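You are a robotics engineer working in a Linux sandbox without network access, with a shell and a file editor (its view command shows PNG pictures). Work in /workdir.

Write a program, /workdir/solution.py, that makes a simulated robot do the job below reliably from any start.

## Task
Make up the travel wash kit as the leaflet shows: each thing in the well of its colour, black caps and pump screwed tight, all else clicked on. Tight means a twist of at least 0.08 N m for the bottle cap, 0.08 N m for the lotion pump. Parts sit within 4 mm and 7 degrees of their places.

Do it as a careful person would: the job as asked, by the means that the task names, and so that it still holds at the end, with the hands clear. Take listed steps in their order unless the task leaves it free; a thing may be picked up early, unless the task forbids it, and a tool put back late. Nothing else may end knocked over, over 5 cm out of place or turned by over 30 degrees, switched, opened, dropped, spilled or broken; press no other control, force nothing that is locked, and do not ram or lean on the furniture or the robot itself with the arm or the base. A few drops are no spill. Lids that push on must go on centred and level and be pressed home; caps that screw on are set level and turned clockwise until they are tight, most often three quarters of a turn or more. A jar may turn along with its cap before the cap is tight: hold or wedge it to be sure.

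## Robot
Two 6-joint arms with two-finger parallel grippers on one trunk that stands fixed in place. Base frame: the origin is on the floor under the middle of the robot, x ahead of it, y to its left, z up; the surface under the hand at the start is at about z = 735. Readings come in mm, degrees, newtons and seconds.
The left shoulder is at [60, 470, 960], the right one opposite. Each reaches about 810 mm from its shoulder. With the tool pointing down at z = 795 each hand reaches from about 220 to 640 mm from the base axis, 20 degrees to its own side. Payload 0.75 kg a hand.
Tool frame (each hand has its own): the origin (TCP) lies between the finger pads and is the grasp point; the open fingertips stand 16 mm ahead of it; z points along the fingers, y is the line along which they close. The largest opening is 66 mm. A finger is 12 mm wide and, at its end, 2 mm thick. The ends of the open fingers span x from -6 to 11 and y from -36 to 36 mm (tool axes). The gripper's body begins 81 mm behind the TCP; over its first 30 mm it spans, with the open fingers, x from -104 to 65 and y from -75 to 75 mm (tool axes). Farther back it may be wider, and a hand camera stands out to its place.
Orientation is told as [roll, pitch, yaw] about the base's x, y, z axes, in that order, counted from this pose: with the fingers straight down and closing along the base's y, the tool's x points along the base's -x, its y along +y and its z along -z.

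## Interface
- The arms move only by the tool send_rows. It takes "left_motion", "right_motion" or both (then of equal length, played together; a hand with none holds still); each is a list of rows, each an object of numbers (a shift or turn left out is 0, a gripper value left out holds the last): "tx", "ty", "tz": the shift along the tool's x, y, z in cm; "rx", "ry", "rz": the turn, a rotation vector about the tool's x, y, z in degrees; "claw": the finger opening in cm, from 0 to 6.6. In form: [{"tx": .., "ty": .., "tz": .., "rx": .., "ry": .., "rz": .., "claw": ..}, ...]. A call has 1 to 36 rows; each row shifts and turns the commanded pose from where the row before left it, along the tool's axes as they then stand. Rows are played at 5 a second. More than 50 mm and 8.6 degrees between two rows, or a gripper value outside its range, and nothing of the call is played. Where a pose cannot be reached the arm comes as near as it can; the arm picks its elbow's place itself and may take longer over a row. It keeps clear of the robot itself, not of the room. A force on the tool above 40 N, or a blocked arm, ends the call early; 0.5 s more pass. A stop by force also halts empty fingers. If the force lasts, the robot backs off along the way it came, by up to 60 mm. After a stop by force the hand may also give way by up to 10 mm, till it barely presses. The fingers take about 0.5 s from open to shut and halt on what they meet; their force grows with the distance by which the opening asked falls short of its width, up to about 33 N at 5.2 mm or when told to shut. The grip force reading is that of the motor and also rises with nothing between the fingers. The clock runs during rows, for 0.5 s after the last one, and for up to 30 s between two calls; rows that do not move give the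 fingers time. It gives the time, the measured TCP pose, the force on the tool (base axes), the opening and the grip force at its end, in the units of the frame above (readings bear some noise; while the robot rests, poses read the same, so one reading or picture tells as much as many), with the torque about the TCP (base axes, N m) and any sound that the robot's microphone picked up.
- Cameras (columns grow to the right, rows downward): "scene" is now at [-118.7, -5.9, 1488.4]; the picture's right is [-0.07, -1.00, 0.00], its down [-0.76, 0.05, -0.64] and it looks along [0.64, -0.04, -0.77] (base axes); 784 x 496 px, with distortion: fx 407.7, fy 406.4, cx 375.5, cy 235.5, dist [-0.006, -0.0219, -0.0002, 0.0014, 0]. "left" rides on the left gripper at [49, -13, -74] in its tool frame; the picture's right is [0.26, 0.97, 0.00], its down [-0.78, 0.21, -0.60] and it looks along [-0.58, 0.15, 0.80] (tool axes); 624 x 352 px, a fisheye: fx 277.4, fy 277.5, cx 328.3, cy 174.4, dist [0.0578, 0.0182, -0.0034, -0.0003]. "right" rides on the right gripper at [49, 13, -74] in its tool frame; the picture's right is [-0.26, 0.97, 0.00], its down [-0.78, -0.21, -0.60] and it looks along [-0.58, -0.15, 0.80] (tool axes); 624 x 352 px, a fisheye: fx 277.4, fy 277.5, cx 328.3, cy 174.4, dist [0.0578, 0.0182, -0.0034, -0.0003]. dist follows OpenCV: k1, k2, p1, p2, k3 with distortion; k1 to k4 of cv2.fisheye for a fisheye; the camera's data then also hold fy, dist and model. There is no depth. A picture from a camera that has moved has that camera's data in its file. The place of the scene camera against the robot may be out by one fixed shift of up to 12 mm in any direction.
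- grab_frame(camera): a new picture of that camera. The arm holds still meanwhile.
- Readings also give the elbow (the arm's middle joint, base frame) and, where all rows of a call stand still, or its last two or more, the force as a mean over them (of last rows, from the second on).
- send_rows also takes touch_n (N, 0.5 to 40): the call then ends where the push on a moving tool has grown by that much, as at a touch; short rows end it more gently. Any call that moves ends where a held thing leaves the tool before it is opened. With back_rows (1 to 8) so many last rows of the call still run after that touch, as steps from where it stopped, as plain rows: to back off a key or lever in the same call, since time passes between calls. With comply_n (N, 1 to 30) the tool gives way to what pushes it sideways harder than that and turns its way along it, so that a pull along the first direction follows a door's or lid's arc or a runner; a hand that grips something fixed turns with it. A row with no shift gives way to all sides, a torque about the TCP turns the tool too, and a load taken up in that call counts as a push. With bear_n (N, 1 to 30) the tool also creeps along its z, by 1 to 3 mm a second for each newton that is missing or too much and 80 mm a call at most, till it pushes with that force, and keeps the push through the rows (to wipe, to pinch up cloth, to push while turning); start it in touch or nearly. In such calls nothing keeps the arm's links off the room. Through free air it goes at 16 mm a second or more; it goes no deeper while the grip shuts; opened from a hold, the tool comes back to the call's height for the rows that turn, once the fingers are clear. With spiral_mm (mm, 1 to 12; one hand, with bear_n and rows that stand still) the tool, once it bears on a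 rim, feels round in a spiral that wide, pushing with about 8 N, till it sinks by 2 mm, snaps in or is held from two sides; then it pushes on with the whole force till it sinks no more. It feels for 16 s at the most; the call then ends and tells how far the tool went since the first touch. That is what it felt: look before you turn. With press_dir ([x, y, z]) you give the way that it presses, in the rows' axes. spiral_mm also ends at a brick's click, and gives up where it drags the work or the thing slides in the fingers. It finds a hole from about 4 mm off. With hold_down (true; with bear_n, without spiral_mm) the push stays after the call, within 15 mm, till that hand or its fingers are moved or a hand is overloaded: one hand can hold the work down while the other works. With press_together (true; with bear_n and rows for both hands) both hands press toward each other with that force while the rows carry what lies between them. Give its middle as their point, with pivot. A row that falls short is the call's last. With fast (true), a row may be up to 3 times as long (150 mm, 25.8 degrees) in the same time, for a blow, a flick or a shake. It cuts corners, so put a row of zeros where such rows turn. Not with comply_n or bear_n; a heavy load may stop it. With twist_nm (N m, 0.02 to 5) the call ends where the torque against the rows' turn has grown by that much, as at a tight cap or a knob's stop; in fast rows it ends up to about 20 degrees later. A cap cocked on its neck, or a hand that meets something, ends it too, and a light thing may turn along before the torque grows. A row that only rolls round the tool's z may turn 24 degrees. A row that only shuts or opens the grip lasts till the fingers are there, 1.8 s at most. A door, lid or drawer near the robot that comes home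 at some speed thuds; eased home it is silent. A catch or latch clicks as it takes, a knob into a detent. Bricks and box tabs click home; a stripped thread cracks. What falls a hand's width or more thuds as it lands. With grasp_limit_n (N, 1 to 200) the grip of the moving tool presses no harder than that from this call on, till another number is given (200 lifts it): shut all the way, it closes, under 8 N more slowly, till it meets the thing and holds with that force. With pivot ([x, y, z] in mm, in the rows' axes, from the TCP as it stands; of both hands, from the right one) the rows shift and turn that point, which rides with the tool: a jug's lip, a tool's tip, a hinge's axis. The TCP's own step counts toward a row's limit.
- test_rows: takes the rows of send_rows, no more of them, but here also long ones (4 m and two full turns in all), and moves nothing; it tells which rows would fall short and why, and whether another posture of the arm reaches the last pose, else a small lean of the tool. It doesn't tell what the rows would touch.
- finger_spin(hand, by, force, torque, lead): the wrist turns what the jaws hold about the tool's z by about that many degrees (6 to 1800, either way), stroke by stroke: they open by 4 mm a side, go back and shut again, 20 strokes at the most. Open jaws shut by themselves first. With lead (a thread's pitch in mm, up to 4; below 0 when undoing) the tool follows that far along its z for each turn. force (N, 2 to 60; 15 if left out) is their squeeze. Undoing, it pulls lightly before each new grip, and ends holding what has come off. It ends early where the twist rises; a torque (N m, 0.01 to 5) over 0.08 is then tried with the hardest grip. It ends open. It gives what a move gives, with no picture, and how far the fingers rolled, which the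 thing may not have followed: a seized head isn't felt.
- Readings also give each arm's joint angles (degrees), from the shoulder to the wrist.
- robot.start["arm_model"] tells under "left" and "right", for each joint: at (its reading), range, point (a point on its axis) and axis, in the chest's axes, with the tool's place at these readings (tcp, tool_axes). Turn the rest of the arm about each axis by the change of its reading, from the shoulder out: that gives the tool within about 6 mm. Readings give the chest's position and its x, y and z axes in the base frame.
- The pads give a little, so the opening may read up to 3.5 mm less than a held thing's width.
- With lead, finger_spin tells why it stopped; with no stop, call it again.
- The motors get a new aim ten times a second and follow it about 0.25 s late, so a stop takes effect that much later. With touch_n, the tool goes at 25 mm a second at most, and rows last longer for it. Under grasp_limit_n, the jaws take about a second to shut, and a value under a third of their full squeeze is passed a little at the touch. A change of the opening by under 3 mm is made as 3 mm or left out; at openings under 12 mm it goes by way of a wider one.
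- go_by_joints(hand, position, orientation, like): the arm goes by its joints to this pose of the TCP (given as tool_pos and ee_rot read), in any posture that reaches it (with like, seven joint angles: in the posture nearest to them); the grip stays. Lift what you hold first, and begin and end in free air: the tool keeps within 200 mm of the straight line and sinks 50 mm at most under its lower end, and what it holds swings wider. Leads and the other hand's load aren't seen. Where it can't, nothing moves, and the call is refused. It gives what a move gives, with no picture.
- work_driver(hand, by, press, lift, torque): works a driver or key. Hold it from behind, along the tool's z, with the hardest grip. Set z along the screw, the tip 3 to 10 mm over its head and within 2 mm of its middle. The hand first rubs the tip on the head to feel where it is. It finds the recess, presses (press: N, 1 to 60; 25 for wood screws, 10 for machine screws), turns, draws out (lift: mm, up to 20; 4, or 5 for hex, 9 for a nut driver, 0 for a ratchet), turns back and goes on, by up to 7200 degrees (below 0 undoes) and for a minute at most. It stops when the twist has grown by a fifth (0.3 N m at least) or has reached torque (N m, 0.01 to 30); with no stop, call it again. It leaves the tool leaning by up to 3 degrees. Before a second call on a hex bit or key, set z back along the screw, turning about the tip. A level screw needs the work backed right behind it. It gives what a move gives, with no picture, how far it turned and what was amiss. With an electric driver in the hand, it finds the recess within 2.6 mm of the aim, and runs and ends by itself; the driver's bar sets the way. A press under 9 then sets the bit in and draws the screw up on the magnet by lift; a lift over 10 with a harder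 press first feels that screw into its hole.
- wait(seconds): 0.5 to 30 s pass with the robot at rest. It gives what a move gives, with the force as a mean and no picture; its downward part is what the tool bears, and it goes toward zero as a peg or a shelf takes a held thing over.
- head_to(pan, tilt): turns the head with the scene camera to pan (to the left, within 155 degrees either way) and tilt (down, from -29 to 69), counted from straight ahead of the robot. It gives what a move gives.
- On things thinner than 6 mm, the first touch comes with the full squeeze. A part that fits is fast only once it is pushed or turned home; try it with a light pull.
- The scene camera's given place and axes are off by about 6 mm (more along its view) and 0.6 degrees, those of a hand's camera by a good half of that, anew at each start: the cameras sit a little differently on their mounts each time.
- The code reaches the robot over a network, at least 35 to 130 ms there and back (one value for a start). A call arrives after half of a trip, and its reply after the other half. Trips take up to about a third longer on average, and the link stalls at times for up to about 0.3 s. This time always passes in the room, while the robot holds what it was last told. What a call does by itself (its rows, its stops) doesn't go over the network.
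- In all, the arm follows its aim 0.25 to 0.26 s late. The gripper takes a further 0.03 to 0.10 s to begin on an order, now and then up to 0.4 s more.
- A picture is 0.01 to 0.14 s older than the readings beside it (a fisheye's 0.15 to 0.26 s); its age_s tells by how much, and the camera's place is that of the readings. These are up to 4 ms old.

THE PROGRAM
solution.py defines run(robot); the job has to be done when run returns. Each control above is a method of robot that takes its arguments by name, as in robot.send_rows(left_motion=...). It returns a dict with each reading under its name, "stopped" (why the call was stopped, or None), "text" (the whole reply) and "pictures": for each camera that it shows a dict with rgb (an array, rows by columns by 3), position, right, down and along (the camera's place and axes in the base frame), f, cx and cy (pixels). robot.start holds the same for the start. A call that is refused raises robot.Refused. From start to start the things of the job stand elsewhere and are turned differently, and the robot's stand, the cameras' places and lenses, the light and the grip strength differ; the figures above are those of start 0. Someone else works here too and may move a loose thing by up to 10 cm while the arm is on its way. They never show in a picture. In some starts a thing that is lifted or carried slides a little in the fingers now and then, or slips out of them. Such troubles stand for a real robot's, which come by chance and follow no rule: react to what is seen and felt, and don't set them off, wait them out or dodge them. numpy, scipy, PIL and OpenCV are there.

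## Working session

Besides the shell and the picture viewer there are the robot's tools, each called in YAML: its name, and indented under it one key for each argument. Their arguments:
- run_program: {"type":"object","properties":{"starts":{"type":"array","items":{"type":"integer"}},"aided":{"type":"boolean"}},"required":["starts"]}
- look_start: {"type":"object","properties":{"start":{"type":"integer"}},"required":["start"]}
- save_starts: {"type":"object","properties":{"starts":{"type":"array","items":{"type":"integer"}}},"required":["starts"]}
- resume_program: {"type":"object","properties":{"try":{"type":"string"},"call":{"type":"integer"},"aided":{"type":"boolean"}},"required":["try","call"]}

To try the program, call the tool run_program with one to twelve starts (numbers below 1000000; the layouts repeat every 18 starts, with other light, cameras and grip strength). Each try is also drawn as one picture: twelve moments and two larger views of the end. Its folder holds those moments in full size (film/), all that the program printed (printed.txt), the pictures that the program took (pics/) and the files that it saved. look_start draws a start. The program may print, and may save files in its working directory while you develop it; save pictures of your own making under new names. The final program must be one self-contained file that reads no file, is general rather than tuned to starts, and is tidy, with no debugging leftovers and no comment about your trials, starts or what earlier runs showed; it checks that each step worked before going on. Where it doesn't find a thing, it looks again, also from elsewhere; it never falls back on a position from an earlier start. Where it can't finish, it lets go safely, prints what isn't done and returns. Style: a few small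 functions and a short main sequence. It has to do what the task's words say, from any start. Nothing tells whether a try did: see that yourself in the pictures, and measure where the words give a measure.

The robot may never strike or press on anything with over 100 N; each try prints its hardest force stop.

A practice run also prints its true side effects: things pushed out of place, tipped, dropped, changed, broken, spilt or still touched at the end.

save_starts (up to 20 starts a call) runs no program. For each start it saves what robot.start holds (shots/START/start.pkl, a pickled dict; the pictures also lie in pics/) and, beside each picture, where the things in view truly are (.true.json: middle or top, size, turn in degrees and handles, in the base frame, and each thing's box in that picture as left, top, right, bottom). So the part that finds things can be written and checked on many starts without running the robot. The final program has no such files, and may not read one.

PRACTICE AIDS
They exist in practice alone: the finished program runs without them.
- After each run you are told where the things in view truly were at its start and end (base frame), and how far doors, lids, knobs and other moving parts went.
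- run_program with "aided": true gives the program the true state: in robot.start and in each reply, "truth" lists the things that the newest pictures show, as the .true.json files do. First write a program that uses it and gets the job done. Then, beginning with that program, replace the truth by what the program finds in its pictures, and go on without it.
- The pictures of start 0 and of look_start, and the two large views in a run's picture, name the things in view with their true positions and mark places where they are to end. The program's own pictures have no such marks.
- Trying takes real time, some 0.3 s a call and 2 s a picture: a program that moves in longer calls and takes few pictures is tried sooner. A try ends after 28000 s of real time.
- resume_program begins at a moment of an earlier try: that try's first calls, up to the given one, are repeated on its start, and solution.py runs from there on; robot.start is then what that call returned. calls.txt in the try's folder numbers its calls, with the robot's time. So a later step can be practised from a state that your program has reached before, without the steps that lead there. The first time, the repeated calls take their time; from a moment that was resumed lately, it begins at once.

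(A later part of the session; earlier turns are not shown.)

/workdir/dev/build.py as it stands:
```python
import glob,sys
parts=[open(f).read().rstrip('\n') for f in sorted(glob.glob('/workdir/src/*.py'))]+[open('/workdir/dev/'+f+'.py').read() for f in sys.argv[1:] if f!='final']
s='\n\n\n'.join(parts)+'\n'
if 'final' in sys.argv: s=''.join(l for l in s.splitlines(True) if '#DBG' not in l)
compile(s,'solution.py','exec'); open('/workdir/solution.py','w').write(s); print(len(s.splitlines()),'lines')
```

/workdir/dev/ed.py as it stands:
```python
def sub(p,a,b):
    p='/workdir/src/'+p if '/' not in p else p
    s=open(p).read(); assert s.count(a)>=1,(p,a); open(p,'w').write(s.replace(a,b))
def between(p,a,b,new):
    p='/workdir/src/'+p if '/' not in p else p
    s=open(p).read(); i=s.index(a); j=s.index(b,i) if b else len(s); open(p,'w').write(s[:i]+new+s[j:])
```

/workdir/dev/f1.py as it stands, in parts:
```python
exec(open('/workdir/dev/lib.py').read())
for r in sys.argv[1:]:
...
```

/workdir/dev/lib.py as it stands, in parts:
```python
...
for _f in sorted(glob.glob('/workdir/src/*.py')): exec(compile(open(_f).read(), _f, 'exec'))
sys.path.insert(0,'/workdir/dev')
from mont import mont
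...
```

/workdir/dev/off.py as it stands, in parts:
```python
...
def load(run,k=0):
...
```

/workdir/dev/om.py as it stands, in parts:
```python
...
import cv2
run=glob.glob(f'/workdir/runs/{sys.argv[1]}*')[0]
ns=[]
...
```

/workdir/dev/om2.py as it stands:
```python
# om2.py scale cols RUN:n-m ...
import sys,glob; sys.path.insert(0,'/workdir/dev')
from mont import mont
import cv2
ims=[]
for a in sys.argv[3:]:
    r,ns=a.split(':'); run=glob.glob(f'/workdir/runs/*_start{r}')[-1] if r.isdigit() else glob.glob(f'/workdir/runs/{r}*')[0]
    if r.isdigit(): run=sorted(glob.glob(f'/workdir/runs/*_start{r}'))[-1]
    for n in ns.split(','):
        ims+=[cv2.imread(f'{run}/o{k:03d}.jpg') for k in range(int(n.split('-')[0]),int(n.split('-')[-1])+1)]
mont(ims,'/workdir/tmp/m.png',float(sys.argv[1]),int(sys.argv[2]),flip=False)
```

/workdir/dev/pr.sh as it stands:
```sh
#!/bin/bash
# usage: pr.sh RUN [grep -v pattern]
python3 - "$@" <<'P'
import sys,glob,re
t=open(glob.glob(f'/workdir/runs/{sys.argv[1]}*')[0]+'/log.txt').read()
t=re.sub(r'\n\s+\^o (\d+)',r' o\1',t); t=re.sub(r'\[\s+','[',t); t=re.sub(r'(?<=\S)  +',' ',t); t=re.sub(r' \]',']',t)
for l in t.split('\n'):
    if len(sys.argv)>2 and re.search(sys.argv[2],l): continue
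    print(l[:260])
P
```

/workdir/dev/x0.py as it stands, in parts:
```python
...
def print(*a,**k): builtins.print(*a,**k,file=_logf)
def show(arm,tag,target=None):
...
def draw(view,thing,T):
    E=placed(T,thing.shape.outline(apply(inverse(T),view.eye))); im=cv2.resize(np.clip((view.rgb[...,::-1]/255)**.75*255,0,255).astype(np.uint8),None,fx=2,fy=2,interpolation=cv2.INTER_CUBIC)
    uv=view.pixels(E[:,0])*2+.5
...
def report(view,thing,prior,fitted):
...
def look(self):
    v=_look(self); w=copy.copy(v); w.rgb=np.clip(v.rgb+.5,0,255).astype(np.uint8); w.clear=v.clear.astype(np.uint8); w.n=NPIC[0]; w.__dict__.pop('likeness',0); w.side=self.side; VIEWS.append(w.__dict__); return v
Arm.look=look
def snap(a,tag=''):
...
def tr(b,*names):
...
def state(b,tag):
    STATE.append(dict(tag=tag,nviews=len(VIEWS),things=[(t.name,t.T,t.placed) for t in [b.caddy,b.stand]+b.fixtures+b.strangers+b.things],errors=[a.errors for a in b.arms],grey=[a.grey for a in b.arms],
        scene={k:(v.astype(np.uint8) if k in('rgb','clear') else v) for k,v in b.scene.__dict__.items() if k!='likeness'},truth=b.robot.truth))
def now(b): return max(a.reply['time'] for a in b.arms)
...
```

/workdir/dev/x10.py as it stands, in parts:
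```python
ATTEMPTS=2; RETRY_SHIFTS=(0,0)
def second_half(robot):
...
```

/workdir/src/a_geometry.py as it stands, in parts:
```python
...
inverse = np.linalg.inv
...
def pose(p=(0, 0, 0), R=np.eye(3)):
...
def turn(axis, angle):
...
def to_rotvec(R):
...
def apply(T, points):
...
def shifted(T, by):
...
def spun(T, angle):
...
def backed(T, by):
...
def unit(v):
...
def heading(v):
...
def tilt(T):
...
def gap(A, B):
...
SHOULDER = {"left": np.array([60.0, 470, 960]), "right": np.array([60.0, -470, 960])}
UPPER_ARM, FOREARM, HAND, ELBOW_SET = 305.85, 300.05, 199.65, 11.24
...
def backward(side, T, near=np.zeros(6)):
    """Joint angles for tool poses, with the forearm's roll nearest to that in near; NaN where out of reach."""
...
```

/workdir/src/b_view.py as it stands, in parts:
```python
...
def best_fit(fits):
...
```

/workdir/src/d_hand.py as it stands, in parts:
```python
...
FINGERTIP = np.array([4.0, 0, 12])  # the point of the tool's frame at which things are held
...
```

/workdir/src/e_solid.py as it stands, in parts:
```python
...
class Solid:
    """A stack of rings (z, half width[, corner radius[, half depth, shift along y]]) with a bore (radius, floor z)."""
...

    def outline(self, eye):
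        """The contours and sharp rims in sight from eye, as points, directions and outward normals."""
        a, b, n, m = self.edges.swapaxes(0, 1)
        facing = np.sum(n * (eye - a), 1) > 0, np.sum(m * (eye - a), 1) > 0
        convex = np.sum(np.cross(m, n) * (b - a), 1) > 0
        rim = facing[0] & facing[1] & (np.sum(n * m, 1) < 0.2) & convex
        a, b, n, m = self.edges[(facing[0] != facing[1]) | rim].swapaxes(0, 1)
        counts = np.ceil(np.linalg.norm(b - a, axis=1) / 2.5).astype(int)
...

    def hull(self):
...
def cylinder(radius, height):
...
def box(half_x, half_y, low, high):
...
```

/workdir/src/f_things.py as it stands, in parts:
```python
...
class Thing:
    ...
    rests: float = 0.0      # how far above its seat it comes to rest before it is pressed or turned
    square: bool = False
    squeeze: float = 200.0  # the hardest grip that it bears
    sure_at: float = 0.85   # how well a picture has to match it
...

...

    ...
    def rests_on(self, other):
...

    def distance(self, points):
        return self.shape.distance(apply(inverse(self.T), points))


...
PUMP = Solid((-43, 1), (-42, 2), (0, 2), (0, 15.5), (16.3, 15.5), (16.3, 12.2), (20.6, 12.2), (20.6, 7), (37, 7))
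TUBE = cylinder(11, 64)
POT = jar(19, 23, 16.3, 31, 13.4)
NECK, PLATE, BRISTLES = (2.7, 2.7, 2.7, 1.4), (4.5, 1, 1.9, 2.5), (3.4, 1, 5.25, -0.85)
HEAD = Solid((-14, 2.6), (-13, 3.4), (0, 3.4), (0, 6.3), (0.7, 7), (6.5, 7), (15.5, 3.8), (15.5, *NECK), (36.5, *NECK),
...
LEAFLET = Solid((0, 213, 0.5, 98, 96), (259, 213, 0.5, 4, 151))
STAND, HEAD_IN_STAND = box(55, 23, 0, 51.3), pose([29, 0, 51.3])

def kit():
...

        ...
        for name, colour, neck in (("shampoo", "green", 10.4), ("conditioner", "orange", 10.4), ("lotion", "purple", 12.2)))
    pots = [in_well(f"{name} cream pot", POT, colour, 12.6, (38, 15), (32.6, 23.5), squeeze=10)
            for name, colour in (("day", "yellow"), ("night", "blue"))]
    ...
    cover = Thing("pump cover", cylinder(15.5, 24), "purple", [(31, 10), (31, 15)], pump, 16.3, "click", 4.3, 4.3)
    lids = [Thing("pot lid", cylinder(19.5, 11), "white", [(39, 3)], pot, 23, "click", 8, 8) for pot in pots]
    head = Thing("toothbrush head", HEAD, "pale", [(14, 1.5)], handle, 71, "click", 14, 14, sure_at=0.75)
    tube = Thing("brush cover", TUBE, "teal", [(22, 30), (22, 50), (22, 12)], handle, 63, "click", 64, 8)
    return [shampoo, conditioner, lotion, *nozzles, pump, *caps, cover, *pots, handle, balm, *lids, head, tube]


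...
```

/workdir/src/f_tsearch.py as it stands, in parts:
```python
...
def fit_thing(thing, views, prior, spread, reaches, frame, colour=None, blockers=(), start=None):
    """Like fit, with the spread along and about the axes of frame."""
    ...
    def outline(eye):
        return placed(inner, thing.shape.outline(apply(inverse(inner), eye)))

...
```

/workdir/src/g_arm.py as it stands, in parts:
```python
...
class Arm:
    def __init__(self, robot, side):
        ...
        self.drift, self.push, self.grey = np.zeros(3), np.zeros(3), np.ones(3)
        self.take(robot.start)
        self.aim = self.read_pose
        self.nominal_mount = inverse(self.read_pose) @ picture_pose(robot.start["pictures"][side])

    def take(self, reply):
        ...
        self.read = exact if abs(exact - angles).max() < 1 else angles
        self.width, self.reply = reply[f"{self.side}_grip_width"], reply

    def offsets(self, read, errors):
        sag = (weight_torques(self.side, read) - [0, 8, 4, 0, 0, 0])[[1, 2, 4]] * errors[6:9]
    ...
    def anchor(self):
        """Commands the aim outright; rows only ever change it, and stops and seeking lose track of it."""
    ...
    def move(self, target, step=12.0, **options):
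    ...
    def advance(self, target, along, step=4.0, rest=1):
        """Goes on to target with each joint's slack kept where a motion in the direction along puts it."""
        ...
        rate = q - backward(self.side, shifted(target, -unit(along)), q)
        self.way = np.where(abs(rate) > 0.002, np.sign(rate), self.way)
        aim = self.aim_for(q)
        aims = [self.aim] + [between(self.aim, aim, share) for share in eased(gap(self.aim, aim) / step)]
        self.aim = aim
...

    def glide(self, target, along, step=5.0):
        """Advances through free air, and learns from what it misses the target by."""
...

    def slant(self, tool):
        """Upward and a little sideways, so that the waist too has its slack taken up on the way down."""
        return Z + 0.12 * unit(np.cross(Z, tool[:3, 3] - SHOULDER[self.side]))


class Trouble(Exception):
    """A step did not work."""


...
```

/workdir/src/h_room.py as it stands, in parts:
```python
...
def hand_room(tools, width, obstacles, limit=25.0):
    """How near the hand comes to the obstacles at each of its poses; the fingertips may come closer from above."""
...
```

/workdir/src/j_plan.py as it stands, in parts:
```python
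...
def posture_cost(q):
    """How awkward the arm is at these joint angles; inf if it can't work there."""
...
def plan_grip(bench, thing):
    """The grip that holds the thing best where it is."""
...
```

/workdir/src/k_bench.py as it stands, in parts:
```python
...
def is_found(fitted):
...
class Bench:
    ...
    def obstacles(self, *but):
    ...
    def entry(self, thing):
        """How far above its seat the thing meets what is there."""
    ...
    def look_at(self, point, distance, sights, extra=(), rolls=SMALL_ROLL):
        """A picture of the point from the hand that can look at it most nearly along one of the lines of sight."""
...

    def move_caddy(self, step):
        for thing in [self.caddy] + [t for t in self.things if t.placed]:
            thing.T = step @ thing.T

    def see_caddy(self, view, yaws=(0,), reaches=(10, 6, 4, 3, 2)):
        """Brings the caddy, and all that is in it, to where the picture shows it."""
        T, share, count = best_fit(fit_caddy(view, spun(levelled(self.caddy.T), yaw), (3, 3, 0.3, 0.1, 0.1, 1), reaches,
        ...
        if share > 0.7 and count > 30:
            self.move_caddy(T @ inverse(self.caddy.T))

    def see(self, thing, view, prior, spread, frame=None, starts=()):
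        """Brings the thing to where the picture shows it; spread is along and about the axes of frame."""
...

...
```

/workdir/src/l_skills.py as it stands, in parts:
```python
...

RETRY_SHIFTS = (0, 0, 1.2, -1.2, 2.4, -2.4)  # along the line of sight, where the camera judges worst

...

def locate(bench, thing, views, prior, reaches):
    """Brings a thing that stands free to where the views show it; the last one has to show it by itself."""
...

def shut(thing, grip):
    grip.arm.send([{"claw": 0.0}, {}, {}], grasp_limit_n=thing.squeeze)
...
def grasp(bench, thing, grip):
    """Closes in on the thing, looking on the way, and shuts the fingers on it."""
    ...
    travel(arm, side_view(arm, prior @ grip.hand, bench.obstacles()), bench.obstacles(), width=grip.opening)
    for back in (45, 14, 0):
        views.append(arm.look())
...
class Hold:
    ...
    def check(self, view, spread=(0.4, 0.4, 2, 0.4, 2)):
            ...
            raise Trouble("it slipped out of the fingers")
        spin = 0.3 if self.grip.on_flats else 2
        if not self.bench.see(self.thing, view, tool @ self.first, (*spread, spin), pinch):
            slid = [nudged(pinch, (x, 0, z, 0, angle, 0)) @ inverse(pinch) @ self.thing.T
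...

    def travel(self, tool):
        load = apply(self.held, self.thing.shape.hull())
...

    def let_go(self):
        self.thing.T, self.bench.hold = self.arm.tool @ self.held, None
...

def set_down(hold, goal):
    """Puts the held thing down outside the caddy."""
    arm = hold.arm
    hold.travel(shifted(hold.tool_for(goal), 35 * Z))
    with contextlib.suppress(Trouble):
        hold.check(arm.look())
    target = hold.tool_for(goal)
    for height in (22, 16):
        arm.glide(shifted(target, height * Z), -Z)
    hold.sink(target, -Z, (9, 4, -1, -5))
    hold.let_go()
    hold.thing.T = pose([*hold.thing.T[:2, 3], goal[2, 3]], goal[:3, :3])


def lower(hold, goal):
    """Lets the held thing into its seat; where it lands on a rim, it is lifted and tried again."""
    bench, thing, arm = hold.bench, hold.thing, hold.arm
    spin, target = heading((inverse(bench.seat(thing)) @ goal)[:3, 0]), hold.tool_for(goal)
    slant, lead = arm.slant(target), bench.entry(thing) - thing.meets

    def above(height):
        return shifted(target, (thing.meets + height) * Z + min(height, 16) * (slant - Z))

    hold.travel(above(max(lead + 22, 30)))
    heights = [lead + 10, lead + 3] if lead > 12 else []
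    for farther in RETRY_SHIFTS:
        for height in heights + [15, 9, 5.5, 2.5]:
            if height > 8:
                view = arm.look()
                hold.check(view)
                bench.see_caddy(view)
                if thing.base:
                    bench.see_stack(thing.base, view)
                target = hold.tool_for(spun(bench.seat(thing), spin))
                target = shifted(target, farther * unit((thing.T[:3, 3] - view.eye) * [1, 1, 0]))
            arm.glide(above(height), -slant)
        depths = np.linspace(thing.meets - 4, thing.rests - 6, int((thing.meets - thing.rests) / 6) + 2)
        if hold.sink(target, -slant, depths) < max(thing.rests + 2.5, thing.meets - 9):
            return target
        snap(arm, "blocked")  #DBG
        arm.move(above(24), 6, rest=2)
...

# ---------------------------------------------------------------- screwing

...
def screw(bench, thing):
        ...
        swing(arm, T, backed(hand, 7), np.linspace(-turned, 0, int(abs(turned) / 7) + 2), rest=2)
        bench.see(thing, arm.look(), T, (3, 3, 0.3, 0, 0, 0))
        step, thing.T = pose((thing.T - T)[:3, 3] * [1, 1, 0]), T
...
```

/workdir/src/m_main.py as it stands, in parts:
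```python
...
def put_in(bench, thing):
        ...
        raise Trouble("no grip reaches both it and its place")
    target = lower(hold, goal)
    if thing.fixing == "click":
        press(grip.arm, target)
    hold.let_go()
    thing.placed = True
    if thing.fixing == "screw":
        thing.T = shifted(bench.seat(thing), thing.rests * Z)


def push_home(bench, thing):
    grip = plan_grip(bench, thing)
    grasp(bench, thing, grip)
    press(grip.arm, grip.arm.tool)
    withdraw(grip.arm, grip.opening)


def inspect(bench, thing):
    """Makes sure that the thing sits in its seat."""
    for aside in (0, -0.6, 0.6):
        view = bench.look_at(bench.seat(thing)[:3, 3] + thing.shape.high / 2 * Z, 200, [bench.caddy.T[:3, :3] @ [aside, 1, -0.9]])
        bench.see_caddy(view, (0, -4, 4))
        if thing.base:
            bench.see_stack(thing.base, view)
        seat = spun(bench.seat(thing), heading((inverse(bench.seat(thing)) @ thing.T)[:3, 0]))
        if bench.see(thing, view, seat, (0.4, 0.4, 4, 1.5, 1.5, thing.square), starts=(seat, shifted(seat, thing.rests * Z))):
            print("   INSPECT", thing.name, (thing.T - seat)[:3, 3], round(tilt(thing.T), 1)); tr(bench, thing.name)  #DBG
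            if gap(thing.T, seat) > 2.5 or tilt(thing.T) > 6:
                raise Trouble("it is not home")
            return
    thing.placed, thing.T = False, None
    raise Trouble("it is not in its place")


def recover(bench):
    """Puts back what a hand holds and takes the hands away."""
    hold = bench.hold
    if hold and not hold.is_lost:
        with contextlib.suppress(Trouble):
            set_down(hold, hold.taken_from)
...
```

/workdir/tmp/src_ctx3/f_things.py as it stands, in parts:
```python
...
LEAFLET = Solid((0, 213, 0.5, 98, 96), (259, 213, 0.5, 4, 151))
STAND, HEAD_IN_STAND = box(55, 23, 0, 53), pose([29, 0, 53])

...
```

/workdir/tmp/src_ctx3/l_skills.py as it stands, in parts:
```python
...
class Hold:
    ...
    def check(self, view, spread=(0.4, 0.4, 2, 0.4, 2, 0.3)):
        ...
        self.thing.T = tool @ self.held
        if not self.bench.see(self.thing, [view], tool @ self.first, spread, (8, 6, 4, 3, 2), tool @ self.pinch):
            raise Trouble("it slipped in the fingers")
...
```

```bash
cd /workdir && python3 dev/om2.py 0.7 5 46:52,54,55,57,59,60,64,75 44:52,56,59,67,70 45:58,69; ls -laS tmp/*.pkl runs/*/views.pkl runs/005*/log.pkl 2>/dev/null | awk '{print $5,$9}' | tr '\n' ' '
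```

```text
24181416 tmp/sv20.pkl 24181406 tmp/sv18.pkl 24181406 tmp/sv25.pkl 24181405 tmp/sv19.pkl 24181403 tmp/sv23.pkl 24181403 tmp/sv24.pkl 24181402 tmp/sv22.pkl 24181400 tmp/sv21.pkl 24181398 tmp/sv26.pkl 16710754 runs/012_start0/views.pkl 16710726 runs/014_start0/views.pkl 16709374 runs/016_start0/views.pkl 16708210 runs/022_start34/views.pkl 16708210 runs/022_start35/views.pkl 16708207 runs/022_start27/views.pkl 16708207 runs/022_start29/views.pkl 16708207 runs/022_start30/views.pkl 16708207 runs/022_start31/views.pkl 16708207 runs/022_start32/views.pkl 16708204 runs/022_start28/views.pkl 16708204 runs/022_start33/views.pkl 15831444 runs/013_start0/views.pkl 15827997 runs/021_start18/views.pkl 15827997 runs/021_start19/views.pkl 15827997 runs/021_start20/views.pkl 15827997 runs/021_start21/views.pkl 15827997 runs/021_start22/views.pkl 15827997 runs/021_start23/views.pkl 15827997 runs/021_start24/views.pkl 15827997 runs/021_start25/views.pkl 15827997 runs/021_start26/views.pkl 6155874 runs/017_start0/views.pkl 2638761 runs/020_start0/views.pkl 2155361 tmp/poses.pkl 879971 runs/018_start0/views.pkl 271770 tmp/poses2.pkl 3962 tmp/found18.pkl 3962 tmp/found19.pkl 3962 tmp/found20.pkl 3962 tmp/found21.pkl 3962 tmp/found22.pkl 3962 tmp/found23.pkl 3962 tmp/found24.pkl 3962 tmp/found25.pkl 3962 tmp/found26.pkl 3962 tmp/found27.pkl 3962 tmp/found28.pkl 3962 tmp/found29.pkl 3962 tmp/found30.pkl 3962 tmp/found31.pkl 3962 tmp/found32.pkl 3962 tmp/found33.pkl 3962 tmp/found34.pkl 3962 tmp/found35.pkl 1390 tmp/cal.pkl 1390 tmp/cal2.pkl 
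```

View /workdir/tmp/m.png

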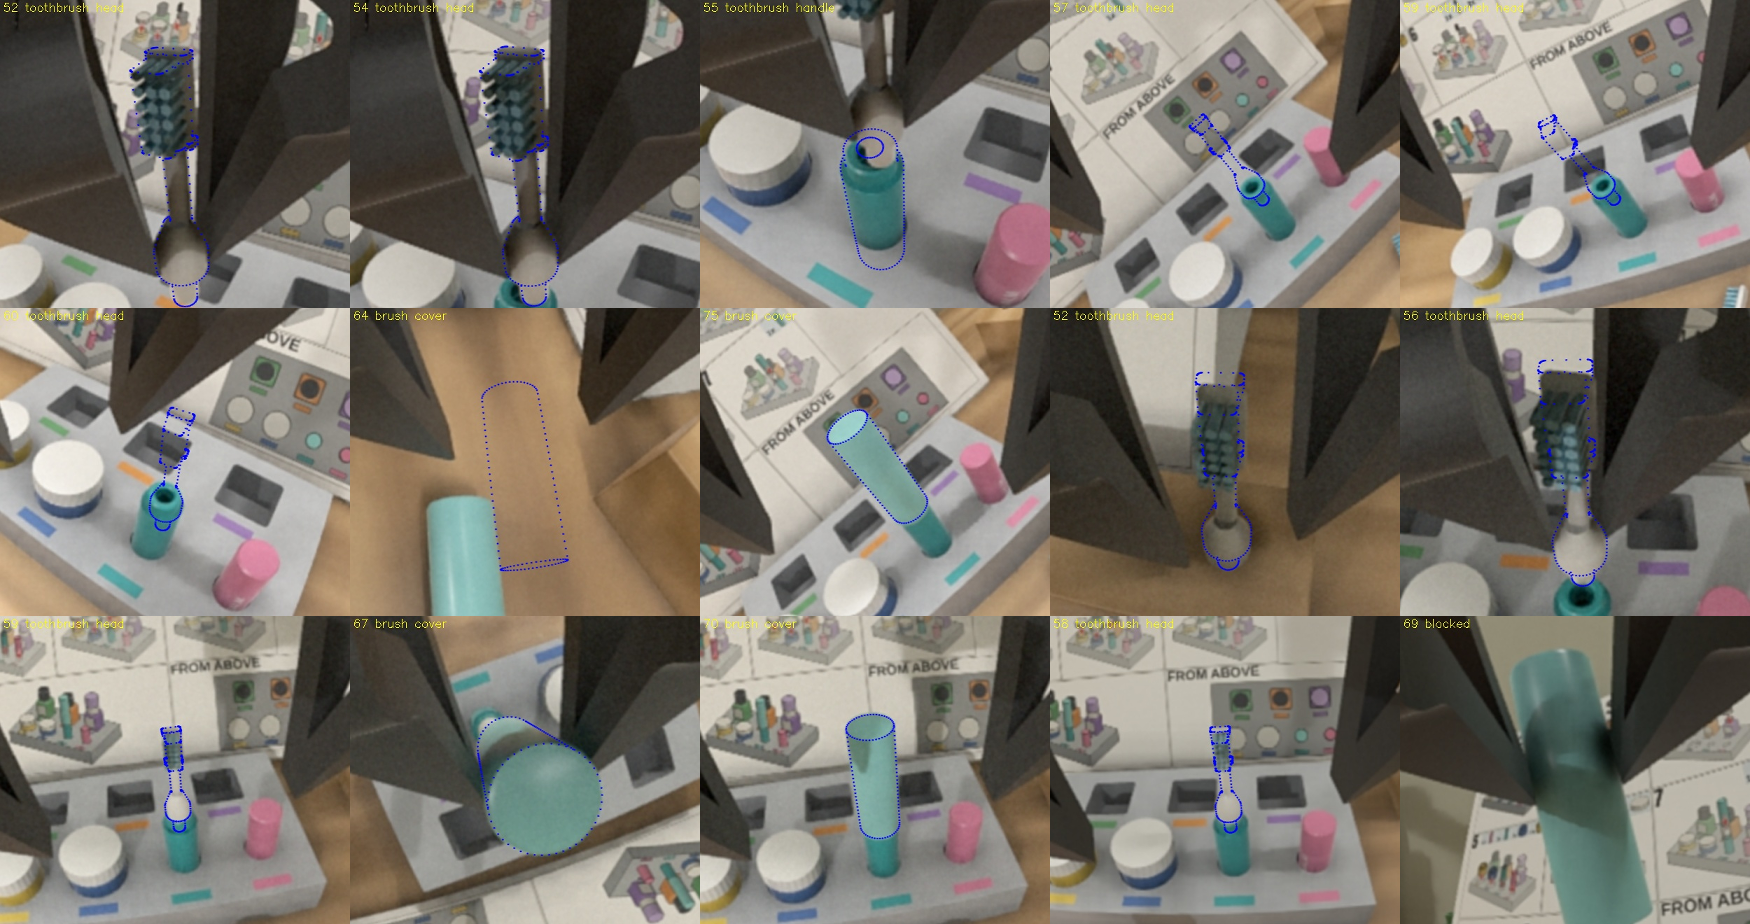

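```bash
cd /workdir
for s in 43 44 45 46; do bash dev/pr.sh 024_start$s | awk '/=====/{printf "\n%s %s: ",$2,$3} /gripped/{printf "w%s ",$(NF-1)} /down|press|eased/{match($0,/err \[[^]]*\]/); split(substr($0,RSTART+5,RLENGTH-6),e," "); printf "%s%s=%.1f ",substr($1,1,1),($1=="eased"?"":$2),e[3]}' | grep -v "brush c\|toothbrush head"; done | sort -s -k1,2; python3 - <<'E'
import pickle
P=pickle.load(open('/workdir/runs/024_start44/state.pkl','rb'))
for t in P['states'][-1]['truth']: print({k:v for k,v in t.items() if k in('name','centre','size','tilt')})
E
```

```text
day cream: w35.4 d9=9.0 d4=3.6 d-1=-0.2 d-6=-0.8 
day cream: w35.3 d9=9.6 d4=7.8 d-1=0.1 d-6=-0.7 
day cream: w36.6 d9=10.1 d4=5.6 d-1=-0.3 d-6=-0.5 
day cream: w36.3 d9=11.8 d4=8.3 d-1=3.1 d-6=3.4 
lip balm: w18.6 d22=24.5 d16=19.7 d11=12.1 d5=8.7 d-0=2.2 d-6=-0.9 
lip balm: w18.3 d22=22.3 d16=18.1 d11=12.4 d5=7.0 d-0=1.4 d-6=-2.2 
lip balm: w18.5 d22=23.1 d16=18.2 d11=12.7 d5=6.9 d-0=1.0 d-6=-1.6 
lip balm: w18.5 d22=23.4 d16=19.4 d11=14.4 d5=4.4 d-0=-1.2 d-6=-1.7 
night cream: w37.2 d9=8.8 d4=5.3 d-1=2.8 d-6=-0.1 
night cream: w37.2 d9=8.8 d4=4.4 d-1=0.4 d-6=0.1 
night cream: w37.4 d9=9.4 d4=5.7 d-1=1.0 d-6=0.6 
night cream: w36.3 d9=9.0 d4=3.6 d-1=-0.1 d-6=-1.5 
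pot lid: w37.4 d4=3.4 d2=2.5 p6=1.7 p10=0.5 e=0.6 
pot lid: w37.7 d4=4.3 d2=2.6 p6=1.6 p10=0.1 e=0.3 
pot lid: w37.5 d4=5.2 d2=3.4 p6=2.2 p10=-0.8 e=-0.3 
pot lid: w37.2 d4=5.0 d2=2.6 p6=0.6 e=0.8 
pot lid: w37.7 d4=3.1 d2=2.9 p6=0.9 e=1.0 
pot lid: w37.7 d4=8.2 d2=8.1 p6=2.8 p10=1.3 e=1.3 
pot lid: w37.8 d4=4.0 d2=3.5 p6=2.2 p10=-3.2 e=-3.2 
pot lid: w37.6 d4=5.5 d2=3.2 p6=1.6 e=1.6 
toothbrush handle: w18.6 d22=23.3 d16=15.3 d11=11.3 d5=4.2 d-0=0.5 d-6=-0.5 
toothbrush handle: w18.3 d22=23.0 d16=17.0 d11=11.7 d5=5.5 d-0=-0.0 d-6=-0.4 
toothbrush handle: w18.9 d22=23.1 d16=16.6 d11=11.2 d5=6.8 d-0=1.9 d-6=-0.5 
toothbrush handle: w18.5 d22=21.6 d16=17.1 d11=12.2 d5=6.0 d-0=-0.8 d-6=-0.7 
{'name': 'wash kit caddy', 'centre': [502.0, -88.0, 751.0], 'size': [230.0, 130.0, 32.0], 'tilt': 0}
{'name': 'shampoo bottle', 'centre': [533.0, 102.0, 774.0], 'size': [34.0, 34.0, 78.0], 'tilt': 0}
{'name': 'conditioner bottle', 'centre': [604.0, 249.0, 774.0], 'size': [34.0, 34.0, 78.0], 'tilt': 0}
{'name': 'lotion bottle', 'centre': [316.0, -114.0, 774.0], 'size': [34.0, 34.0, 78.0], 'tilt': 0}
{'name': 'day cream pot', 'centre': [466.0, -11.0, 770.0], 'size': [38.0, 38.0, 31.0], 'tilt': 0}
{'name': 'night cream pot', 'centre': [472.0, -66.0, 770.0], 'size': [38.0, 38.0, 31.0], 'tilt': 0}
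{'name': 'toothbrush handle', 'centre': [475.0, -122.0, 776.0], 'size': [20.0, 20.0, 71.0], 'tilt': 0}
{'name': 'lip balm', 'centre': [479.0, -173.0, 772.0], 'size': [20.0, 20.0, 62.0], 'tilt': 0}
{'name': 'bottle nozzle', 'centre': [399.0, 184.0, 743.0], 'size': [19.0, 19.0, 17.0], 'tilt': 0}
{'name': 'bottle cap', 'centre': [374.0, -84.0, 747.0], 'size': [28.0, 28.0, 25.0], 'tilt': 0}
{'name': 'bottle nozzle', 'centre': [528.0, 188.0, 743.0], 'size': [19.0, 19.0, 17.0], 'tilt': 0}
{'name': 'bottle cap', 'centre': [391.0, 132.0, 747.0], 'size': [28.0, 28.0, 25.0], 'tilt': 0}
{'name': 'pot lid', 'centre': [466.0, -11.0, 785.0], 'size': [39.0, 39.0, 11.0], 'tilt': 0}
{'name': 'pot lid', 'centre': [472.0, -66.0, 785.0], 'size': [39.0, 39.0, 11.0], 'tilt': 0}
{'name': 'lotion pump', 'centre': [482.0, -363.0, 750.0], 'size': [31.0, 31.0, 80.0], 'tilt': 90}
{'name': 'pump cover', 'centre': [341.0, -181.0, 747.0], 'size': [31.0, 31.0, 24.0], 'tilt': 0}
```

```bash
cd /workdir && cp -r src tmp/src_ctx6a && cat > tmp/e1.py <<'E'
import sys; sys.path.insert(0,'/workdir/dev')
from ed import *
# models
between('f_things.py','NECK, PLATE','LEAFLET','''NECK, PLATE, BRISTLES = (2.6, 2.6, 2.6, 0.7), (4.3, 1, 1.8, 1.7), (3.3, 1, 5, -1.5)
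HEAD = Solid((-12, 3.2), (-11, 3.8), (0, 3.8), (0, 6), (0.6, 6.5), (6.2, 6.5), (14.8, 3.5), (14.8, *NECK), (35, *NECK),
             (35, *PLATE), (36.3, *PLATE), (36.3, *BRISTLES), (52.7, *BRISTLES), (52.7, *PLATE), (54, *PLATE))
''')
sub('f_things.py','box(55, 23, 0, 51.3), pose([29, 0, 51.3])','box(55, 23, 0, 53), pose([29, 0, 53])')
sub('f_things.py','cylinder(11, 64)','cylinder(11.3, 66)')
sub('f_things.py','POT, colour, 12.6, (38, 15), (32.6, 23.5), squeeze=10)','POT, colour, 13, (38, 16), (32.6, 24), squeeze=9)')
sub('f_things.py','pot, 23, "click", 8, 8)','pot, 25, "click", 6, 1.7)')
sub('f_things.py','[(14, 1.5)], handle, 71, "click", 14, 14,','[(13, 1.5)], handle, 71, "click", 12, 5,')
sub('f_things.py','handle, 63, "click", 64, 8)','head, -8, "click", 62, 8, play=2.4)')
sub('f_things.py','''    square: bool = False
''','''    play: float = 1.0       # how far off it may be and still go in
    square: bool = False
''')
sub('f_things.py','''    def distance(self, points):
''','''    def outline(self, eye):
        """Its edges as seen from eye, but for bristles that are near enough to show one by one."""
        edges = self.shape.outline(eye)
        return edges[edges[:, 0, 2] < 28] if self.shape is HEAD and np.linalg.norm(eye) < 135 else edges

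    def distance(self, points):
''')
sub('f_tsearch.py','thing.shape.outline(apply(inverse(inner), eye))','thing.outline(apply(inverse(inner), eye))')
# arm
sub('g_arm.py','''        self.way = np.where(abs(rate) > 0.002, np.sign(rate), self.way)
''','''        self.way = np.where(abs(rate) > 0.002, np.sign(rate), self.way)
        self.way[(q - self.q) * self.way < -0.6] *= -1
''')
between('g_arm.py','    def slant(','class Trouble','''    def slant(self, tool):
        """Upward and a little sideways, so that waist and elbow too have their slack taken up on the way down."""
        wrist = unit(backed(tool, HAND)[:3, 3] - SHOULDER[self.side])
        return Z + 0.12 * np.cross(Z, wrist) + 0.1 * np.sign(wrist[2]) * wrist * [1, 1, 0]


''')
# bench
sub('k_bench.py','''    def move_caddy(self, step):
        for thing in [self.caddy] + [t for t in self.things if t.placed]:
            thing.T = step @ thing.T

    def see_caddy(self, view, yaws=(0,), reaches=(10, 6, 4, 3, 2)):
        """Brings the caddy, and all that is in it, to where the picture shows it."""''','''    def move_caddy(self, step, views=()):
        for item in [self.caddy, *views] + [t for t in self.things if t.placed]:
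            item.T = step @ item.T

    def see_caddy(self, view, yaws=(0,), reaches=(10, 6, 4, 3, 2), earlier=()):
        """Brings the caddy, with all that is in it and earlier views of it, to where the picture shows it."""''')
sub('k_bench.py','self.move_caddy(T @ inverse(self.caddy.T))','self.move_caddy(T @ inverse(self.caddy.T), earlier)')
between('k_bench.py','    def see(self',None,'''    def see(self, thing, views, prior, spread, frame=None, starts=()):
        """Brings the thing to where the pictures show it; spread is along and about the axes of frame."""
        fitted = best_fit(fit_thing(thing, views, prior, spread, (8, 6, 4, 3, 2), prior if frame is None else frame,
                                    blockers=self.blockers(thing), start=start) for start in (thing.T, *starts))
        report(views[-1], thing, prior, fitted)  #DBG
        if is_found(fitted):
            thing.T = fitted[0]
        return is_found(fitted)

    def own_seat(self, thing):
        """The seat, turned as the thing is."""
        return spun(self.seat(thing), heading((inverse(self.seat(thing)) @ thing.T)[:3, 0]))

    def see_stack(self, thing, views):
        """Brings a thing that is in the caddy, and those under and on it, to where the pictures show them."""
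        if thing.base:
            self.see_stack(thing.base, views)
        before, lean = thing.T, 0.7 if thing.square else 1.2
        spread = (0.3, 0.3, 0.2, 0.7, 0.7, 3 * (thing.shape is HEAD)) if thing.base else (0.6, 0.6, 0.2, lean, lean, thing.square)
        self.see(thing, views, self.own_seat(thing), spread)
        for other in self.things:
            if other.placed and other.rests_on(thing):
                other.T = thing.T @ inverse(before) @ other.T
''')
# skills
between('l_skills.py','RETRY_SHIFTS','def locate(','''RETRY_SHIFTS = [(0, 0), (0, 0), (1, 0), (-1, 0), (0.5, 0.9), (-0.5, -0.9), (0.5, -0.9), (-0.5, 0.9), (2, 0), (-2, 0)]


def side_view(arm, tool, obstacles, sides=(45, -45, 0)):
    """Joint angles for a look from beside the way in to tool."""
    poses = np.array([shifted(tool @ pose([0, aside, -65]), up * Z) for aside in sides for up in (10, 30)] + [backed(tool, 55)])
    q = backward(arm.side, poses, backward(arm.side, tool))
    costs = posture_cost(q) + 12 * np.exp(-hand_room(poses, 66, obstacles) / 8) + 0.5 * np.arange(len(poses))
    return q[costs.argmin()]


''')
between('l_skills.py','    for back in (45, 14, 0):','    shut(thing, grip)','''    for backs in ((45,), (22, 14), (6, 0)):
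        views.append(arm.look())
        locate(bench, thing, views, prior, (14, 10, 8, 6, 4, 3, 2) if len(views) == 1 else (8, 6, 4, 3, 2))
        if len(views) < 3:
            R = turn(Z, to_rotvec((thing.T @ inverse(prior))[:3, :3])[2]) @ (prior @ grip.hand)[:3, :3]
        tool = pose(apply(thing.T @ grip.hand, FINGERTIP) - R @ FINGERTIP, R)
        if len(views) == 1:
            arm.move(backed(tool, 55))
        for back in backs:
            arm.glide(backed(tool, back), tool[:3, 2], 7)
''')
sub('l_skills.py','self.bench.see(self.thing, view,','self.bench.see(self.thing, [view],')
sub('l_skills.py','spin = 0.3 if self.grip.on_flats else 2','spin = 2 if self.thing.square and not self.grip.on_flats else 0.3')
between('l_skills.py','    def travel(self, tool):','    def let_go','''    def travel(self, q):
        travel(self.arm, q, self.bench.obstacles(self.thing), apply(self.held, self.thing.shape.hull()))

    def sink(self, tool_at, along, heights):
        """Goes down through the poses tool_at(height) until it is held up; returns the height it has got to."""
        for height in heights:
            self.arm.advance(tool_at(height), along, 2.5)
            show(self.arm, f"   down {height:.0f}", shifted(tool_at(height), -height * Z))  #DBG
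            if self.arm.tool[2, 3] > tool_at(height)[2, 3] + 6:
                break
        return self.arm.tool[2, 3] - tool_at(0)[2, 3]

''')
between('l_skills.py','def set_down(','# ---------------------------------------------------------------- screwing','''def set_down(hold, goal):
    """Puts the held thing down outside the caddy."""
    arm = hold.arm
    hold.travel(backward(arm.side, shifted(hold.tool_for(goal), 35 * Z)))
    with contextlib.suppress(Trouble):
        hold.check(arm.look())
    target = hold.tool_for(goal)
    for height in (22, 16):
        arm.glide(shifted(target, height * Z), -Z)
    hold.sink(lambda height: shifted(target, height * Z), -Z, (9, 4, -1, -5))
    hold.let_go()
    hold.thing.T = pose([*hold.thing.T[:2, 3], goal[2, 3]], goal[:3, :3])


class WayIn:
    """The way along which a held thing goes into its seat, with the tool's axes kept as they are at its beginning."""

    def __init__(self, hold, goal, shift):
        self.hold, self.bench, self.thing, self.arm = hold, hold.bench, hold.thing, hold.arm
        tool = hold.tool_for(pose(goal[:3, 3], turn(Z, heading(goal[:3, 0]))))
        self.axes, self.slant = tool[:3, :3], self.arm.slant(tool)
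        self.shift = self.thing.play * (shift[0] * np.cross(Z, tool[:3, 1]) + shift[1] * tool[:3, 1])

    def tool_at(self, height):
        thing, tip = self.thing, max(self.thing.shape.low, -self.thing.meets) * Z
        point = apply(self.bench.seat(thing), height * Z + tip) + np.clip(height - thing.meets, 0, 16) * (self.slant - Z)
        return pose(point + self.shift - self.axes @ apply(self.hold.held, tip), self.axes)

    @property
    def height(self):
        return self.arm.tool[2, 3] - self.tool_at(0)[2, 3]

    def look(self, views):
        views.append(self.arm.look())
        self.hold.check(views[-1])
        self.bench.see_caddy(views[-1], earlier=views[:-1])
        if self.thing.base:
            self.bench.see_stack(self.thing.base, views)

    def follow(self, heights, views):
        """Comes down by these heights over the close fit and goes in; returns whether it has."""
        thing = self.thing
        for height in heights:
            if height > 8:
                self.look(views)
                if tilt(thing.T) > 3.5:
                    return False
            self.arm.glide(self.tool_at(thing.meets + height), -self.slant)
        self.hold.sink(self.tool_at, -self.slant, np.linspace(thing.meets - 4, thing.rests - 6, int((thing.meets - thing.rests) / 6) + 2))
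        return self.press() if thing.fixing == "click" else self.height < (thing.meets + thing.rests) / 2

    def press(self):
        """Pushes down, harder each time unless it stands on a rim; returns whether it snapped in."""
        thing, arm = self.thing, self.arm
        for force in (5, 8, 11, 14, 17, 20):
            if arm.heard_snap or force > 5 and self.height > max(thing.rests + 2.3, thing.meets - 4):
                break
            arm.push, target = -force * Z, self.tool_at(self.height - 1)
            stopped = arm.advance(target, -self.slant, rest=2)
            show(arm, f"   press {force}", self.tool_at(0))  #DBG
            if stopped:
                break
            arm.drift[:2] += 0.7 * (arm.tool - target)[:2, 3]
        arm.push = np.zeros(3)
        arm.advance(self.tool_at(self.height), -self.slant)
        show(arm, "   eased", self.tool_at(0))  #DBG
        return arm.heard_snap


def lower(hold, goal):
    """Lets the held thing into its seat; where it lands on a rim, it is lifted and tried again a little aside."""
    bench, thing, arm = hold.bench, hold.thing, hold.arm
    way, views, lead = WayIn(hold, goal, (0, 0)), [], bench.entry(thing) - thing.meets
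    if thing.shape is TUBE:  # it hides its seat from above
        for side in (45, -45):
            hold.travel(side_view(arm, way.tool_at(20), bench.obstacles(thing), [side]))
            way.look(views)
    hold.travel(backward(arm.side, way.tool_at(thing.meets + max(lead + 22, 30))))
    heights, arm.heard_snap = [lead + 10, lead + 3] * int(lead > 12) + [15, 9, 5.5, 2.5], False
    for shift in RETRY_SHIFTS:
        way = WayIn(hold, goal, shift)
        if way.follow(heights, views):
            return
        snap(arm, "blocked")  #DBG
        if way.height < thing.meets + 16:
            heights, arm.drift = [11, 8, 5, 2.5], np.zeros(3)
            arm.move(way.tool_at(thing.meets + 17), 6, rest=0)
            arm.anchor()
    raise Trouble("it does not go into its seat")


''')
sub('l_skills.py','bench.see(thing, arm.look(), T,','bench.see(thing, [arm.look()], T,')
sub('g_arm.py','''        self.width, self.reply = reply[f"{self.side}_grip_width"], reply
''','''        self.width, self.reply = reply[f"{self.side}_grip_width"], reply
        self.heard_snap |= any(word in reply.get("text", "") for word in ("snap", "click"))
''')
sub('g_arm.py','''        self.take(robot.start)
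''','''        self.heard_snap = False
        self.take(robot.start)
''')
# main
sub('m_main.py','''    target = lower(hold, goal)
    if thing.fixing == "click":
        press(grip.arm, target)
    hold.let_go()
    thing.placed = True
    if thing.fixing == "screw":
        thing.T = shifted(bench.seat(thing), thing.rests * Z)
''','''    lower(hold, goal)
    hold.let_go()
    thing.placed, thing.T = True, shifted(bench.own_seat(thing), thing.rests * (thing.fixing == "screw") * Z)
''')
between('m_main.py','def push_home(','def recover(','''def push_home(bench, thing):
    """Takes hold of a thing that sits too high, and pushes it down."""
    grip = plan_grip(bench, thing)
    grasp(bench, thing, grip)
    hold = Hold(bench, thing, grip)
    way = WayIn(hold, thing.T, (0, 0))
    hold.sink(way.tool_at, -Z, np.arange(way.height - 4, -10, -4))
    hold.let_go()


def inspect(bench, thing):
    """Makes sure that the thing sits in its seat."""
    views = []
    for aside in (-0.5, 0.5, 0):
        views.append(bench.look_at(thing.middle, 190, [bench.caddy.T[:3, :3] @ [aside, 1, -0.8]]))
        bench.see_caddy(views[-1], (0, -4, 4), earlier=views[:-1])
        if thing.base:
            bench.see_stack(thing.base, views)
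        seat = bench.own_seat(thing)
        seen = bench.see(thing, views, seat, (0.5, 0.5, 4, 1.5, 1.5, thing.square), starts=(seat, shifted(seat, thing.rests * Z)))
        print("   INSPECT", thing.name, seen, (thing.T - seat)[:3, 3], round(tilt(thing.T), 1)); tr(bench, thing.name)  #DBG
        if seen and gap(thing.T, seat) < 2.5 and tilt(thing.T) < 6:
            return
    if not seen:
        thing.placed, thing.T = False, None
    raise Trouble("it is not home")


''')
# dev: compressed views
sub('/workdir/dev/x0.py',"w.rgb=np.clip(v.rgb+.5,0,255).astype(np.uint8); w.clear=v.clear.astype(np.uint8);","w.rgb=cv2.imencode('.jpg',np.clip(v.rgb+.5,0,255).astype(np.uint8),[1,97,cv2.IMWRITE_JPEG_SAMPLING_FACTOR,cv2.IMWRITE_JPEG_SAMPLING_FACTOR_444])[1]; w.clear=cv2.imencode('.png',v.clear.astype(np.uint8))[1];")
sub('/workdir/dev/x0.py',"(v.astype(np.uint8) if k in('rgb','clear') else v)","(cv2.imencode('.png',v.astype(np.uint8))[1] if k in('rgb','clear') else v)")
sub('/workdir/dev/x0.py',"thing.shape.outline(apply(inverse(T),view.eye))","thing.outline(apply(inverse(T),view.eye))")
E
python3 tmp/e1.py; grep -n "def mkview" -A6 dev/lib.py; python3 -c "
import pickle;P=pickle.load(open('/workdir/runs/024_start44/state.pkl','rb'));print(list(P['start']))"
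```

```text
14:def mkview(d):
15-    v=View.__new__(View); v.__dict__.update(d); v.rgb=v.rgb.astype(np.float32); v.clear=v.clear.astype(np.float32); return v
16-def survey_data(S):
17-    run=sorted(glob.glob(f'/workdir/runs/02[1-9]_start{S}/data.pkl'))[-1][:-9]
18-    D=pickle.load(open(run+'/data.pkl','rb')); V,_=pickle.load(open(run+'/views.pkl','rb')); D['views']=[mkview(v) for v in V]; return D
19-def sv(S):
20-    D=pickle.load(open(f'/workdir/tmp/sv{S}.pkl','rb')); D['views']=[mkview(v) for v in D['views']]; return D
['stopped', 'text', 'time', 'left_tool_pos', 'left_ee_rot', 'left_contact_force', 'left_moment', 'left_grip_width', 'left_grip_force', 'left_joint angles', 'left_elbow', 'right_tool_pos', 'right_ee_rot', 'right_contact_force', 'right_moment', 'right_grip_width', 'right_grip_force', 'right_joint angles', 'right_elbow', 'chest position', 'chest axes', 'head pan, tilt', 'truth', 'pictures', 'arm_model']
```

```bash
cd /workdir && cat > tmp/e1.py <<'E'
import sys; sys.path.insert(0,'/workdir/dev')
from ed import *
sub('l_skills.py','''        return self.press() if thing.fixing == "click" else self.height < (thing.meets + thing.rests) / 2
''','''        if thing.fixing == "click":
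            return self.press()
        return self.height < (thing.rests + 2.5 if thing.base else thing.meets / 2)
''')
sub('/workdir/dev/lib.py','v.__dict__.update(d); v.rgb=','v.__dict__.update(d)\n    if v.rgb.ndim==1: v.rgb,v.clear=cv2.imdecode(v.rgb,1),cv2.imdecode(v.clear,0)\n    v.rgb=')
sub('/workdir/dev/x11.py','RETRY_SHIFTS=(0,0)','RETRY_SHIFTS=RETRY_SHIFTS[:6]')
sub('/workdir/dev/x10.py','RETRY_SHIFTS=(0,0)','RETRY_SHIFTS=RETRY_SHIFTS[:6]')
sub('/workdir/dev/x11.py','ATTEMPTS=2','ATTEMPTS=3')
E
python3 tmp/e1.py; python3 dev/build.py x0 x11; cat > dev/sm.sh <<'E'
#!/bin/bash
# usage: sm.sh RUN  -> one compact line per thing
python3 - "$@" <<'P'
import sys,glob,re
for d in sorted(glob.glob(f'/workdir/runs/{sys.argv[1]}*')):
    out=['--- '+d.split('/')[-1]]
    for l in open(d+'/log.txt'):
        l=l.rstrip()
        if l.startswith('====='): m=re.match(r'===== (.*) t (\d+)',l); out.append(f'{m[1][-11:]}@{m[2]}')
        elif m:=re.match(r'  plan .* ([\d.]+) (left|right) (\d+) w .* (True|False)',l): out[-1]+=f' {m[2][0].upper()}{m[3]}'+('' if m[4]=='True' else '>stage')
        elif m:=re.match(r'   INSPECT .* (True|False) \[(.*)\] ([\d.]+)',l): out[-1]+=f' z{float(m[2].split()[2]):.1f}/t{m[3]}' if m[1]=='True' else ' unseen'
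        elif m:=re.match(r'\s+#o (\d+) blocked',l): out[-1]+=f' BLOCK(o{m[1]})'
        elif m:=re.match(r'\s+press (\d+)',l): out[-1]=re.sub(r' p\d+( snap)?$',r'\1',out[-1])+f' p{m[1]}'
        elif m:=re.match(r'\s+left (-?\d+) (True|False)',l): out[-1]+=f' {m[1]}{"!" if m[2]=="True" else ""}' if int(m[1])<60 or m[2]=='True' else ''
        elif m:=re.match(r'\s+TEXT \d+ (.*)',l): out[-1]+=' snap' if m[1]=='heard: snap' else f' <{m[1][:75]}>'
        elif m:=re.match(r'\s+hollow ([-\d.e]+)',l): out[-1]+=f' h{float(m[1]):.2f}'
        elif 'NONE' in l: out[-1]+=' NONE:'+l.split()[2]
        elif re.match(r'[a-zA-Z]',l): out[-1]+=' ['+(l.split(': ')[-1] if l[0].islower() else l)[:90]+']'
    print(' | '.join(out))
P
E
```

```text
1862 lines
```

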